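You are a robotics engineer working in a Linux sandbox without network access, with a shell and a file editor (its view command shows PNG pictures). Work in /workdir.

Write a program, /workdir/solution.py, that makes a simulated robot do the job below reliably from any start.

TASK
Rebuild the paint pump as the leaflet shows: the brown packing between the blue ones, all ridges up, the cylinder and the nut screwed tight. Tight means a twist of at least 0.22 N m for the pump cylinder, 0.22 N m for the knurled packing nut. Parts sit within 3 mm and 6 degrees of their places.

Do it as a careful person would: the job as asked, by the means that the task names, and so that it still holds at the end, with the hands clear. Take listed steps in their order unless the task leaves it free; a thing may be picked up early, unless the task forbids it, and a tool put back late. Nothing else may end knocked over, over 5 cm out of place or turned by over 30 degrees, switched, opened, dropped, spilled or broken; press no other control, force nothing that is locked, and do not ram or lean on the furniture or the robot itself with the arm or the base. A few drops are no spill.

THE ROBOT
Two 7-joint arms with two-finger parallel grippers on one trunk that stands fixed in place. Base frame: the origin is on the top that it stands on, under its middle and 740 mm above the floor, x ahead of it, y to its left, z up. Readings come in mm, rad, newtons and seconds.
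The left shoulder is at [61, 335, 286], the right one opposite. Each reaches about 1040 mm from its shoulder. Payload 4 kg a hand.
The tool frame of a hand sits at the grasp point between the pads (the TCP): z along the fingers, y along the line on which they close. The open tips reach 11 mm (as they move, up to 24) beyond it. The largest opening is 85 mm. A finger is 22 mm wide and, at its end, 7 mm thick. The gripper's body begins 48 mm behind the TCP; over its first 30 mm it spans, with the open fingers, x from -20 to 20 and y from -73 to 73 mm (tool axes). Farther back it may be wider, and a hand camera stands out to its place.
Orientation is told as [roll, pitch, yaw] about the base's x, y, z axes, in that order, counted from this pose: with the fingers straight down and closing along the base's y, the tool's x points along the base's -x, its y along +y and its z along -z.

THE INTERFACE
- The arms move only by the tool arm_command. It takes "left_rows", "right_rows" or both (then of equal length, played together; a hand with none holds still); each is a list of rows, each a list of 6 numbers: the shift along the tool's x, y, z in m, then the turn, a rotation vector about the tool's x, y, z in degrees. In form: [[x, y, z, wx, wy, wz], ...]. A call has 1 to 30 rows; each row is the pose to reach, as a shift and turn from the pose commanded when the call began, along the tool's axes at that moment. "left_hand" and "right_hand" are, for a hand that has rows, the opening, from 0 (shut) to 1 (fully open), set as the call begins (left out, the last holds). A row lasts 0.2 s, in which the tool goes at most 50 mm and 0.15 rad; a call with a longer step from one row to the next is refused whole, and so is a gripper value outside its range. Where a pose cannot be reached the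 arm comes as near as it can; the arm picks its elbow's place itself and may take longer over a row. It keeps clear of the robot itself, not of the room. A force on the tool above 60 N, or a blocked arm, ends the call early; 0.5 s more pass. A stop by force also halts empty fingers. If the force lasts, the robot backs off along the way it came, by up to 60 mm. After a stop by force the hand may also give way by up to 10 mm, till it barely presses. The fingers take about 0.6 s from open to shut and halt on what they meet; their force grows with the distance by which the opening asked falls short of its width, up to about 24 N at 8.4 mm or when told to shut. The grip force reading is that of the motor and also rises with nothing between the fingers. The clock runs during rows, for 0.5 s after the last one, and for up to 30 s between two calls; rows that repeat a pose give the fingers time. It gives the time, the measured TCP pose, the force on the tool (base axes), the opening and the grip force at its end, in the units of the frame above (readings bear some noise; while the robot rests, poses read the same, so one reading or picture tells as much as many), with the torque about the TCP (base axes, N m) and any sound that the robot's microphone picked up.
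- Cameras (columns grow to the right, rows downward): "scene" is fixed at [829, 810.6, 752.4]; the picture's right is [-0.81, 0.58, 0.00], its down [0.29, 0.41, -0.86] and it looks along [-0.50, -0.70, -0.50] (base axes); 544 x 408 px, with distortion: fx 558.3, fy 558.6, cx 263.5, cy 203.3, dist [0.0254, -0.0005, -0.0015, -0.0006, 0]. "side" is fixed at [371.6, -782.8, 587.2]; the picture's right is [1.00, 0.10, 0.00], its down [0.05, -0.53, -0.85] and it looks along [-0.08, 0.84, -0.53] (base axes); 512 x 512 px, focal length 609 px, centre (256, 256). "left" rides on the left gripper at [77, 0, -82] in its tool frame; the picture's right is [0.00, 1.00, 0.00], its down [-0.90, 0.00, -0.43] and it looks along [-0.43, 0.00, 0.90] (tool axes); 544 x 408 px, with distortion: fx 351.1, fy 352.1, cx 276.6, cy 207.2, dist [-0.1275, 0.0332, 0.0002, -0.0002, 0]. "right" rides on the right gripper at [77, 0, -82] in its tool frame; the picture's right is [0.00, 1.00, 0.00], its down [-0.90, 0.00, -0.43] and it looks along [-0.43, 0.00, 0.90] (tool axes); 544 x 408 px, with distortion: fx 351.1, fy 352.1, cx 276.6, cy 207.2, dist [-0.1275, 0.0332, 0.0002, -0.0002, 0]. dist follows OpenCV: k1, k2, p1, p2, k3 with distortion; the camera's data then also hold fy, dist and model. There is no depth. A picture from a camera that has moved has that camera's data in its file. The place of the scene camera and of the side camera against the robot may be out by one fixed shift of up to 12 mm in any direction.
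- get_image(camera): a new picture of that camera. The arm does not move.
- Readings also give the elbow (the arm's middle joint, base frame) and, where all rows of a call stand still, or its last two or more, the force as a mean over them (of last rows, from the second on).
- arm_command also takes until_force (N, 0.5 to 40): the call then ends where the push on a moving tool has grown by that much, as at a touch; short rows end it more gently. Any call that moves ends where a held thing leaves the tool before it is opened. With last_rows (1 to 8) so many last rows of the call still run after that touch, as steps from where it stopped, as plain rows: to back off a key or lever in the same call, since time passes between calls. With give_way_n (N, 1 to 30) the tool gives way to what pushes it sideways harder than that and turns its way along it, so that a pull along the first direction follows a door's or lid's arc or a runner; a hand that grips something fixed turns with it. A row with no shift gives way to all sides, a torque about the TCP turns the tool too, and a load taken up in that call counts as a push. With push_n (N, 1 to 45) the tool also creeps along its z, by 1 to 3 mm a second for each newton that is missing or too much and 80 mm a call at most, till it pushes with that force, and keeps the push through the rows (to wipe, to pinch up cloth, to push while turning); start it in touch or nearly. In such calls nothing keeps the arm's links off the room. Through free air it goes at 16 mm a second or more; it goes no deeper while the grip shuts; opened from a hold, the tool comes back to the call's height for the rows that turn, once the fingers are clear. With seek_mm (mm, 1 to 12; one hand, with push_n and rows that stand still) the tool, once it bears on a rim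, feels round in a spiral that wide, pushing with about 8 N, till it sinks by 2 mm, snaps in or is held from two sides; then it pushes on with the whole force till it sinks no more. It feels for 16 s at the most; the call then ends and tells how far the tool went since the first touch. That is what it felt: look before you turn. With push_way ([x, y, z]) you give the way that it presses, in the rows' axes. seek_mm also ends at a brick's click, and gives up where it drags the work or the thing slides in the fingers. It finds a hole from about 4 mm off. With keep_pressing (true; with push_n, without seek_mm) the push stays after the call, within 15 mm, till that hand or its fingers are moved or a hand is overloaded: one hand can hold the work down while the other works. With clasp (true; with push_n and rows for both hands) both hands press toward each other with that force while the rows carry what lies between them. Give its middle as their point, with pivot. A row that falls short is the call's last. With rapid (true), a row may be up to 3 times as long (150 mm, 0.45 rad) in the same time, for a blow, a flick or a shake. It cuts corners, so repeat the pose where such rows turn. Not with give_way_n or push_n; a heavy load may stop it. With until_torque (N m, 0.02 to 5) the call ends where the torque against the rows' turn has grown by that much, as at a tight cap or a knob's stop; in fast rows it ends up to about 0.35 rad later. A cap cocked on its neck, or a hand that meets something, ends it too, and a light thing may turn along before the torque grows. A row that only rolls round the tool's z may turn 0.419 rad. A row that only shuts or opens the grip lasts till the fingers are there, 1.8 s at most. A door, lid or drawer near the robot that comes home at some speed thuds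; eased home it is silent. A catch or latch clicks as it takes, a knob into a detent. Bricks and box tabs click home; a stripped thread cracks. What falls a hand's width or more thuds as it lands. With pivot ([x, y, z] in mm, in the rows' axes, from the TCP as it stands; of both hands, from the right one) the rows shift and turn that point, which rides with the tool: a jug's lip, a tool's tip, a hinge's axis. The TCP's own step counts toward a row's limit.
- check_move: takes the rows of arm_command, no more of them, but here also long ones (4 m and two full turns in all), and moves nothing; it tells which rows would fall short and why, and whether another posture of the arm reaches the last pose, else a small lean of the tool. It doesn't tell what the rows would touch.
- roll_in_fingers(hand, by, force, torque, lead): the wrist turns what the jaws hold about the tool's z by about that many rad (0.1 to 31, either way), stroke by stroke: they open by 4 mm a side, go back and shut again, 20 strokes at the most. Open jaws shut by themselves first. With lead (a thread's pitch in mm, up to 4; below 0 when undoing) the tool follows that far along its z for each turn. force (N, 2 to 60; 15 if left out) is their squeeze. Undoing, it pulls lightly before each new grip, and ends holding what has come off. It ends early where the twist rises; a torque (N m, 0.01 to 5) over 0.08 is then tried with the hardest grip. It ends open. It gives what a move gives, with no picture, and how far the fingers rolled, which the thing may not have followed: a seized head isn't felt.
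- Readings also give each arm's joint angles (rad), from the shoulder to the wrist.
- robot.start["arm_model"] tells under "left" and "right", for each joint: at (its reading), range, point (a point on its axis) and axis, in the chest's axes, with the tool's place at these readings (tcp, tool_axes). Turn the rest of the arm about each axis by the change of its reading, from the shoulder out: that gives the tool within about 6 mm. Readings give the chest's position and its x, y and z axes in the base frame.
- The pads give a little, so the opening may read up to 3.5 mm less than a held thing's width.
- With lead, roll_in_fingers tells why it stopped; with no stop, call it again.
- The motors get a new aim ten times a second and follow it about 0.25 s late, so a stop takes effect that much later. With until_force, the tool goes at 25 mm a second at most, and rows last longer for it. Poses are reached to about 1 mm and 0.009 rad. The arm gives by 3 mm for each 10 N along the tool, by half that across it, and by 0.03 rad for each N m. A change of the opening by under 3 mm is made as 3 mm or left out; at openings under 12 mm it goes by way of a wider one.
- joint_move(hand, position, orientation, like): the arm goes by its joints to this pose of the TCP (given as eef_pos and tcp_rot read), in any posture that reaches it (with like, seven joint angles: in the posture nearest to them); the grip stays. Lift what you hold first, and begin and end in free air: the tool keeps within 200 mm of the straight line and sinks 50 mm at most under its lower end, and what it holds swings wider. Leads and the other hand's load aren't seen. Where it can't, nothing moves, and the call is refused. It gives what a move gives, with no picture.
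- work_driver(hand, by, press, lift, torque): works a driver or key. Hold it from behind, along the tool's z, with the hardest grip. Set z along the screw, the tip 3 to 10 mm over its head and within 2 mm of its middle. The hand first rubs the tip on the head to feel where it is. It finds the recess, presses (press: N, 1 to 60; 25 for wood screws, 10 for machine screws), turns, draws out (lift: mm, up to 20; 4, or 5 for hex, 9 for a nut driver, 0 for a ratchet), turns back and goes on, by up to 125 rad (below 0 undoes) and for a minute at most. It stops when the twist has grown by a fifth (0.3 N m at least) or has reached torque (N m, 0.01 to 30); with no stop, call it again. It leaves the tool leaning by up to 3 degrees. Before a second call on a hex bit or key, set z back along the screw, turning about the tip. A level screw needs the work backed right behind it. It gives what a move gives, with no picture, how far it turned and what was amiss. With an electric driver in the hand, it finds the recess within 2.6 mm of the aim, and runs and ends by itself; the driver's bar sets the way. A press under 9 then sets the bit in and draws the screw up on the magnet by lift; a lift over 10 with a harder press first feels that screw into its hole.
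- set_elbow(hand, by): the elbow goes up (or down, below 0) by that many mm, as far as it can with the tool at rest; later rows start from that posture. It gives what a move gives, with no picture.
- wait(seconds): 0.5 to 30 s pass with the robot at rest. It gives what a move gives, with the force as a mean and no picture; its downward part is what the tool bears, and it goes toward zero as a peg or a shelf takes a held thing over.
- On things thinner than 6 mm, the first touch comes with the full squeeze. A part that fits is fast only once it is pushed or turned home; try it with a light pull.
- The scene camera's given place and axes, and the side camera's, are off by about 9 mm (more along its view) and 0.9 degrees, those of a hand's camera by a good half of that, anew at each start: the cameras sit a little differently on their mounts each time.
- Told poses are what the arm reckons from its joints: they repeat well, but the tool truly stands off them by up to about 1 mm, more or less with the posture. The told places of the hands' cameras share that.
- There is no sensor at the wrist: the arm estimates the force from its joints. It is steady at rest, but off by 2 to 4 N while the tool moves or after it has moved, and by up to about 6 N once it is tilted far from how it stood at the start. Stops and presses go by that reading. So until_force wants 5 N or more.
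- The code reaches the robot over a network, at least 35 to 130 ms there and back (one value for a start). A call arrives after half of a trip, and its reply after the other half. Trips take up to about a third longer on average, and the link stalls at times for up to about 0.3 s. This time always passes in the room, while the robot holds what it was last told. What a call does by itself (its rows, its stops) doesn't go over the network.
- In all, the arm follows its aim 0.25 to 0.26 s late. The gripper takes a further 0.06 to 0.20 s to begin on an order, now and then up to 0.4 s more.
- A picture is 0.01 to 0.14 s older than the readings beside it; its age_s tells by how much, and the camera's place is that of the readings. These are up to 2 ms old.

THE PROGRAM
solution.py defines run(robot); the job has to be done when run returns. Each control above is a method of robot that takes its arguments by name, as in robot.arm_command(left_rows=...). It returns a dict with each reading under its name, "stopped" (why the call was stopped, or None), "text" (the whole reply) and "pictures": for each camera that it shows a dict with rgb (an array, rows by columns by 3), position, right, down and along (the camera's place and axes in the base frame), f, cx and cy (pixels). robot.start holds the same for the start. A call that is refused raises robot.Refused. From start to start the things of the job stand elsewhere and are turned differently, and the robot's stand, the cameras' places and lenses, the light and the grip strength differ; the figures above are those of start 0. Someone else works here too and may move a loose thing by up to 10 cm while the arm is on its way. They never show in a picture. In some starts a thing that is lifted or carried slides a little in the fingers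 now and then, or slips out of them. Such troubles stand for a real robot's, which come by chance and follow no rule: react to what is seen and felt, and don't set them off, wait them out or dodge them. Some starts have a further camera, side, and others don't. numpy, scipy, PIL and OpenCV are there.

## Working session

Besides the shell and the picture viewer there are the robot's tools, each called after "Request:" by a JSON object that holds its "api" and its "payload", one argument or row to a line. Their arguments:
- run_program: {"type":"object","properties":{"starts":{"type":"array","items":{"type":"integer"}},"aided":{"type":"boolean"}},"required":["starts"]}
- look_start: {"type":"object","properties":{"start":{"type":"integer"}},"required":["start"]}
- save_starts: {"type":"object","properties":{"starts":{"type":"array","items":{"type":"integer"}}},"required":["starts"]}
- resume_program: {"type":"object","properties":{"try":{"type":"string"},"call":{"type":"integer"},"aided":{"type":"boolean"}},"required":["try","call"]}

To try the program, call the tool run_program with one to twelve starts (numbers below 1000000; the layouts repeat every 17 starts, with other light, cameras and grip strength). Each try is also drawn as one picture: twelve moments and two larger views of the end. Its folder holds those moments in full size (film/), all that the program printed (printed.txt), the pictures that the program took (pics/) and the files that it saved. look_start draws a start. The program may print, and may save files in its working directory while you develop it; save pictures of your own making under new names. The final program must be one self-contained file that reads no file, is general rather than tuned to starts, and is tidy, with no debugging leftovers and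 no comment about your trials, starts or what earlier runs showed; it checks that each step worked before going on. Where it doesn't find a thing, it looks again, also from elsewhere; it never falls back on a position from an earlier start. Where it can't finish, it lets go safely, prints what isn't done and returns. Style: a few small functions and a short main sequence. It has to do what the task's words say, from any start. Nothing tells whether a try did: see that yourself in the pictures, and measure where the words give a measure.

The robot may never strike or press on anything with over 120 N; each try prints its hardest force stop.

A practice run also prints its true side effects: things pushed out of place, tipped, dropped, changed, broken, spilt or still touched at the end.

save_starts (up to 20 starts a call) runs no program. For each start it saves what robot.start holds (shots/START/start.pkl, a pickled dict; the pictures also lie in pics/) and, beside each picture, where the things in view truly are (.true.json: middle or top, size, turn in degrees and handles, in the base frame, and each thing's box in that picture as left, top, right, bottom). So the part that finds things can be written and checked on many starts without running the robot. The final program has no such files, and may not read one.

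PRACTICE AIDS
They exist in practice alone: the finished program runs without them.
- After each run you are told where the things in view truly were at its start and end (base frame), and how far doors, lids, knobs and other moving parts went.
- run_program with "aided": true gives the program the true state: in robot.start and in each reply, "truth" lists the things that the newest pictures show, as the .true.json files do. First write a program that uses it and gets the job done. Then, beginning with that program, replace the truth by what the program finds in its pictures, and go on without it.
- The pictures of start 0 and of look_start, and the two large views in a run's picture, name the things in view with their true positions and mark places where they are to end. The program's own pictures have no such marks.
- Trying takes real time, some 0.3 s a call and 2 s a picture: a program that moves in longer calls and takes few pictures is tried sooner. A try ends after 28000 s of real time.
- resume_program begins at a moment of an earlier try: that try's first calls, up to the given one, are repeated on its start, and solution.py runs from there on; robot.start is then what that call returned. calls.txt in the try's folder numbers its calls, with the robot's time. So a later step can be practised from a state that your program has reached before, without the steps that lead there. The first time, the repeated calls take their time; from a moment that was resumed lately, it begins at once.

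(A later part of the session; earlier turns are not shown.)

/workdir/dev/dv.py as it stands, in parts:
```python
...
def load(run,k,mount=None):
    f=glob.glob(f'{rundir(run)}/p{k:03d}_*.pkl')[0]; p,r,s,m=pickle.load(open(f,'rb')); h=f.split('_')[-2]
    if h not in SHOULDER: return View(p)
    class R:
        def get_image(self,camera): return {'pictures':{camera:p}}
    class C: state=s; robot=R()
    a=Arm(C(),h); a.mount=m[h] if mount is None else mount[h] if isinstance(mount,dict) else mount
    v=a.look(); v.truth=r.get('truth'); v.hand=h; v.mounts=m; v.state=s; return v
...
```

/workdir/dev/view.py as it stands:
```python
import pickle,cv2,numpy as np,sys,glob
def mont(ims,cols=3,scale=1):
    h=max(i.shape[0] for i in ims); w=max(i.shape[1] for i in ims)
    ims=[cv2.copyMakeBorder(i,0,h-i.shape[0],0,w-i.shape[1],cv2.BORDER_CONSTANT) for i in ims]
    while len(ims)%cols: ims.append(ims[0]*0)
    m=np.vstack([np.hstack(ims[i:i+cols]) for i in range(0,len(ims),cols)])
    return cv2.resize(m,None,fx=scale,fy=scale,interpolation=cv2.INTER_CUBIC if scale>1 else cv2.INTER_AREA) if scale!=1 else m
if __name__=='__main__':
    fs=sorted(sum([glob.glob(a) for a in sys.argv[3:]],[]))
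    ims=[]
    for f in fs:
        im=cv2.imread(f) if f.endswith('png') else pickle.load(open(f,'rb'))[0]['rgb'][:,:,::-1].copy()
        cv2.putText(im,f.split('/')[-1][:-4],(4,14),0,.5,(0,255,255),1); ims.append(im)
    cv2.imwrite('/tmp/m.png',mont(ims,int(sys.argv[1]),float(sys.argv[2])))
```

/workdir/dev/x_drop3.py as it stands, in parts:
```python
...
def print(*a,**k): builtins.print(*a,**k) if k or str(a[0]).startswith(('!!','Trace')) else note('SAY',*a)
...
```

View /workdir/runs/052_start131/film.png

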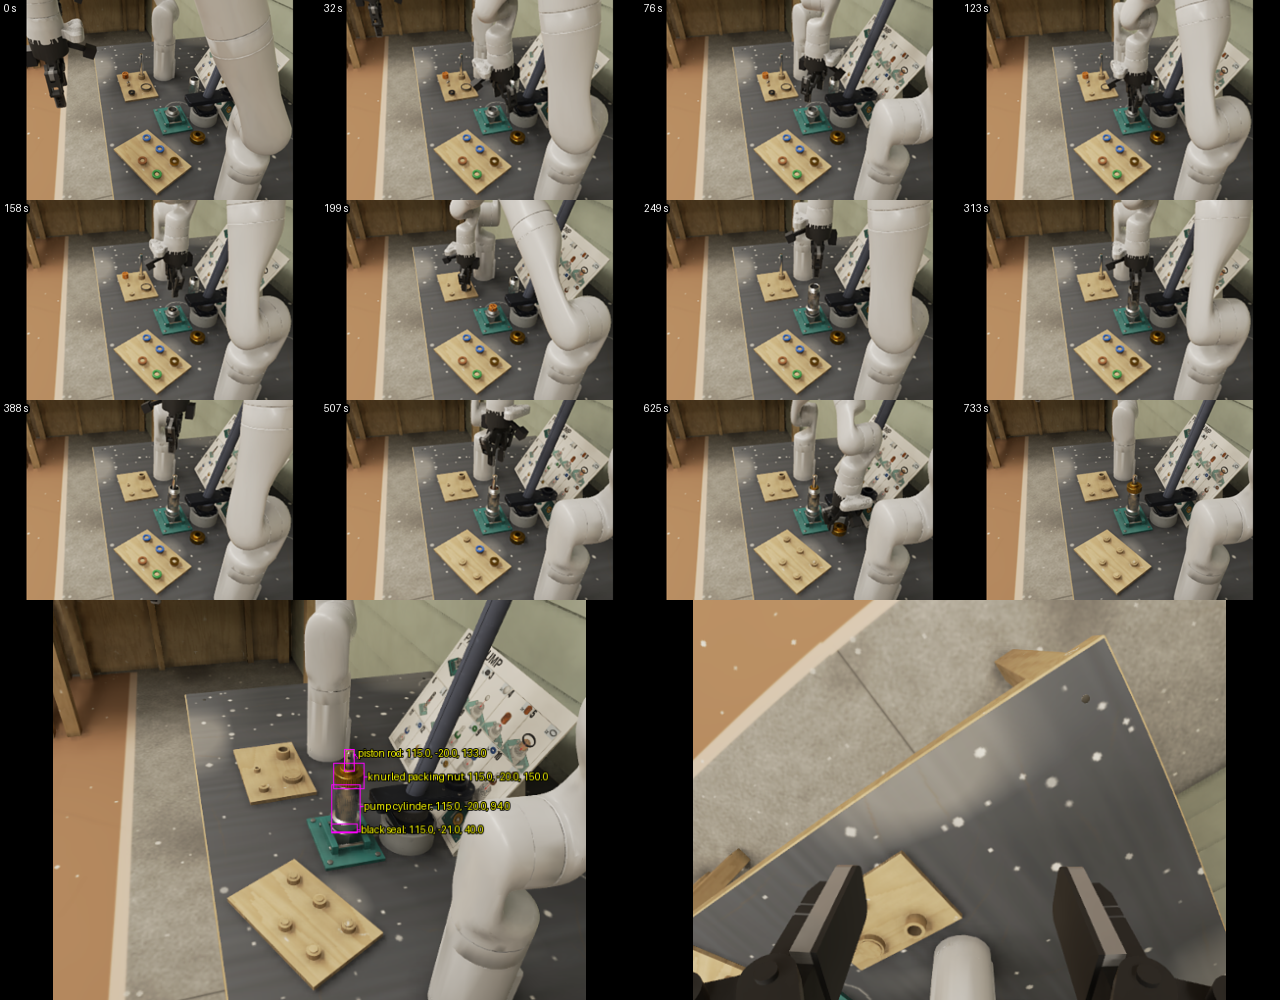

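```bash
cd /workdir; cat > /tmp/crop.py <<'E'
import sys,json,glob,cv2,numpy as np
sys.path.insert(0,'/workdir'); sys.path.insert(0,'/workdir/dev')
from view import mont
def crops(run,point,names=None,lo=0,hi=9999,half=42):
    out=[]
    for f in sorted(glob.glob(f'runs/{run}/pics/*.json')):
        n=f.split('/')[-1][:-5]
        if 'scene' in n or 'side' in n or 'true' in n: continue
        k=int(n.split('_')[0])
        if not lo<=k<=hi: continue
        d=json.load(open(f))
        p=np.array(point)-np.array(d['position'])
        z=p@np.array(d['along'])
        if z<40 or z>260: continue
        x,y=p@np.array(d['right'])/z,p@np.array(d['down'])/z
        r2=x*x+y*y; s=1+d['dist'][0]*r2+d['dist'][1]*r2*r2
        u,v=d['f']*x*s+d['cx'],d['f']*y*s+d['cy']
        if not(20<u<524 and 20<v<388): continue
        im=cv2.imread(f[:-5]+'.png')
        h=half*d['f']/z
        M=np.array([[120/h,0,120-u*120/h],[0,120/h,120-v*120/h]])
        c=cv2.warpAffine(im,M,(240,240),flags=cv2.INTER_CUBIC)
        cv2.putText(c,run[-3:]+' '+n,(4,14),0,.5,(0,255,255),1); out.append(c)
    return out
if __name__=='__main__':
    run=sys.argv[1]; pt=[float(a) for a in sys.argv[2:5]]
    cv2.imwrite(sys.argv[7],mont(crops(run,pt,lo=int(sys.argv[5]),hi=int(sys.argv[6])),5))
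E
cat runs/052_start131/pics/071_left.json; python3 /tmp/crop.py 052_start131 115 -20 35 45 145 /tmp/a.png
```

```text
{"position": [274.6, -338.5, 244.0], "right": [-0.8657, -0.5005, 0.0013], "down": [-0.4512, 0.7816, 0.4307], "along": [-0.2166, 0.3723, -0.9025], "f": 351.1, "cx": 276.6, "cy": 207.2, "fy": 352.1, "dist": [-0.1275, 0.0332, 0.0002, -0.0002, 0], "model": "radial", "age_s": 0.11}
```

View /tmp/a.png

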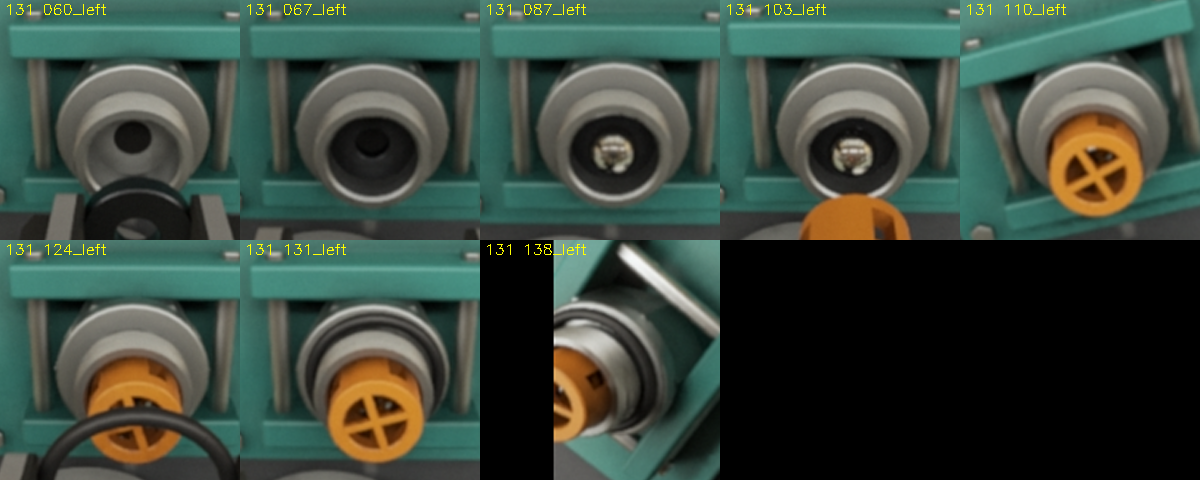

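```bash
cd /workdir; python3 - <<'E'
import sys; sys.path.insert(0,'/tmp')
from crop import *
a=crops('051_start114',[115,-20,35],lo=45,hi=150,half=60)
b=crops('051_start123',[294,-315,135],lo=190,hi=999,half=36)
print(len(a),len(b))
cv2.imwrite('/tmp/a.png',mont(a,5)); cv2.imwrite('/tmp/b.png',mont(b,6))
E
cat runs/051_start114/printed.txt runs/051_start123/printed.txt
```

```text
10 14
The pump is rebuilt.
The pump is rebuilt.
```

View /tmp/a.png

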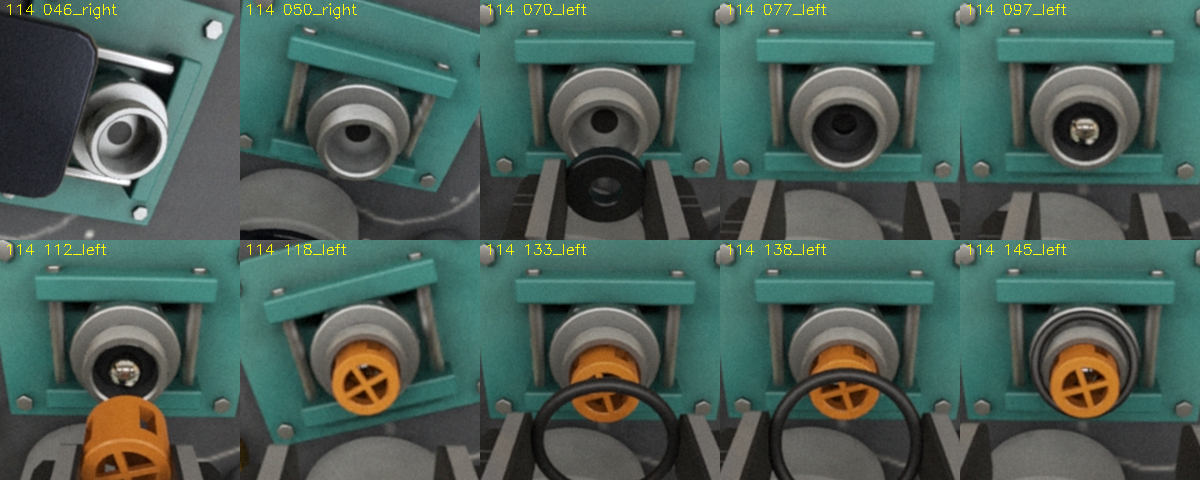

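View /tmp/b.png

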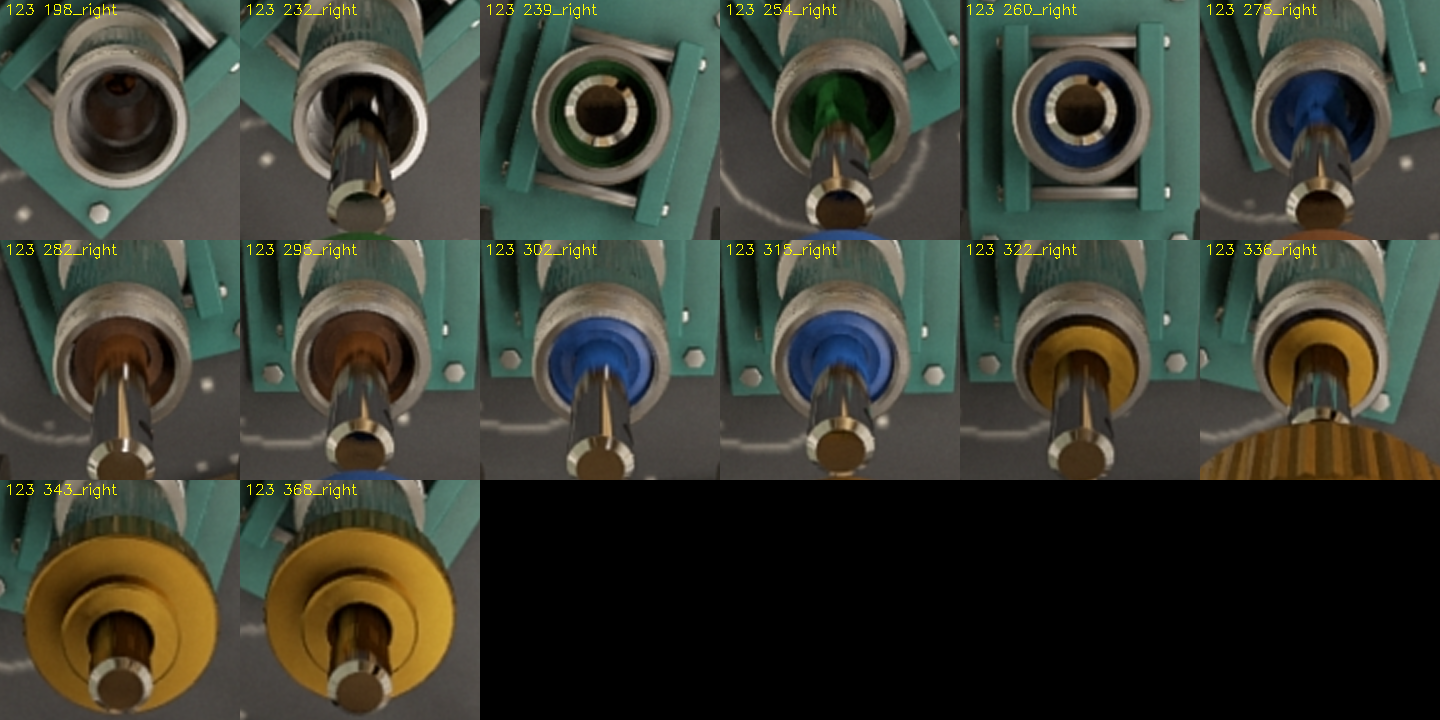

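```bash
cd /workdir; cmp solution.py runs/052_start134/solution.py && echo "same as last run"; python3 -m py_compile solution.py && echo compiles; grep -n "open(\|pickle\|imwrite\|imread\|truth\|^import\|^from\|print(" solution.py; sed -n 1498,1562p solution.py; for s in runs/052_start*; do echo "$s: $(tr '\n' '|' < $s/printed.txt)"; done
```

```text
same as last run
compiles
2:from collections import namedtuple
3:from contextlib import suppress
4:from functools import cached_property
5:from itertools import islice, product
7:import cv2
8:import numpy as np
9:from scipy.ndimage import gaussian_filter1d
10:from scipy.optimize import least_squares
11:from scipy.spatial.transform import Rotation
1478:            print(f"Trying another way: {trouble}.")
1483:            print(f"Looking again: {trouble}.")
1558:        print("The pump is rebuilt.")
1560:        print(f"Stopped: {trouble}. Not done: {', '.join(part.name for part in PARTS[done:])}.")
STROKE, THREAD_TRAVEL, PITCH, TORQUE = 2.8, 6.3, 2, 0.28


def stroke(arm, opening):
    """Grip, turn clockwise while following the thread down, let go and turn back."""
    tcp, axes = arm.aim
    arm.through([arm.aim] * 3 + [(tcp - UP, axes @ spin(UP, a)) for a in [*np.linspace(0, STROKE, 8), STROKE]], 0)
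    turn = bearing(arm.aim[1][:, 0] @ axes)
    arm.through([arm.aim] * 2 + [(tcp, axes @ spin(UP, a)) for a in np.linspace(turn, 0, 8)], opening)


def twist(arm, axes):
    """Turn on with the hardest grip, which holds better at some angles; tells whether the twist reached TORQUE."""
    for angle in (1.0, 1.13, 1.26):
        arm.move(arm.aim[0], axes @ spin(UP, angle))
        reply = arm.call("roll_in_fingers", hand=arm.hand, by=0.5, force=30, lead=PITCH, torque=TORQUE)
        arm.aim = arm.tcp, arm.axes
        if "rose to the torque" in reply["text"]:
            return True
    return False


def screw(arm, part):
    """Run a part down its thread; tells whether it got tight."""
    def way(axes):
        return [(tcp + 70 * UP, axes)] + [(tcp, axes @ spin(UP, angle)) for angle in np.linspace(0, STROKE, 8)]

    tcp = at(arm.pump, part.home + part.grip + tip_reach(part.width))
    arm.grip(part.opening)
    axes = arm.travel(arm.stances(arm.space(without=[HOUSING]), way)).axes
    try:
        for more, strokes in enumerate((STROKES[part], 2, 4)):
            arm.settle(tcp, axes=axes, step=20, opening=part.opening)
            for _ in range(strokes):
                stroke(arm, part.opening)
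            if twist(arm, axes @ spin(UP, 0.045 * more)):
                return True
        return False
    finally:
        arm.withdraw(part.opening)


def tighten(cell, part):
    for arm in (cell.busy, cell.busy.other):
        with suppress(NoWay):
            arm.other.park()
            cell.busy = arm
            if screw(arm, part) and seated(arm, part, part.home):
                return
    raise Trouble(f"the {part.name} is not both down and tight")


def run(robot):
    cell, done = Cell(robot), 0
    try:
        survey(cell)
        for done, part in enumerate(PARTS):
            fit(cell, part)
            if part in STROKES:
                tighten(cell, part)
        print("The pump is rebuilt.")
    except (Trouble, robot.Refused) as trouble:
        print(f"Stopped: {trouble}. Not done: {', '.join(part.name for part in PARTS[done:])}.")
    for arm in cell.arms.values():
        arm.park()
runs/052_start113: Looking again: the part slipped out of the right hand.|The pump is rebuilt.|
runs/052_start124: The pump is rebuilt.|
runs/052_start125: Looking again: the part slipped out of the left hand.|Looking again: the packing nut is not where it was.|The pump is rebuilt.|
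runs/052_start126: Looking again: the part slipped out of the right hand.|The pump is rebuilt.|
runs/052_start127: The pump is rebuilt.|
runs/052_start128: The pump is rebuilt.|
runs/052_start129: The pump is rebuilt.|
runs/052_start130: The pump is rebuilt.|
runs/052_start131: Looking again: the part slipped out of the right hand.|The pump is rebuilt.|
runs/052_start132: The pump is rebuilt.|
runs/052_start133: The pump is rebuilt.|
runs/052_start134: Looking again: the part slipped out of the left hand.|Looking again: the ball guide is not where it was.|The pump is rebuilt.|
```

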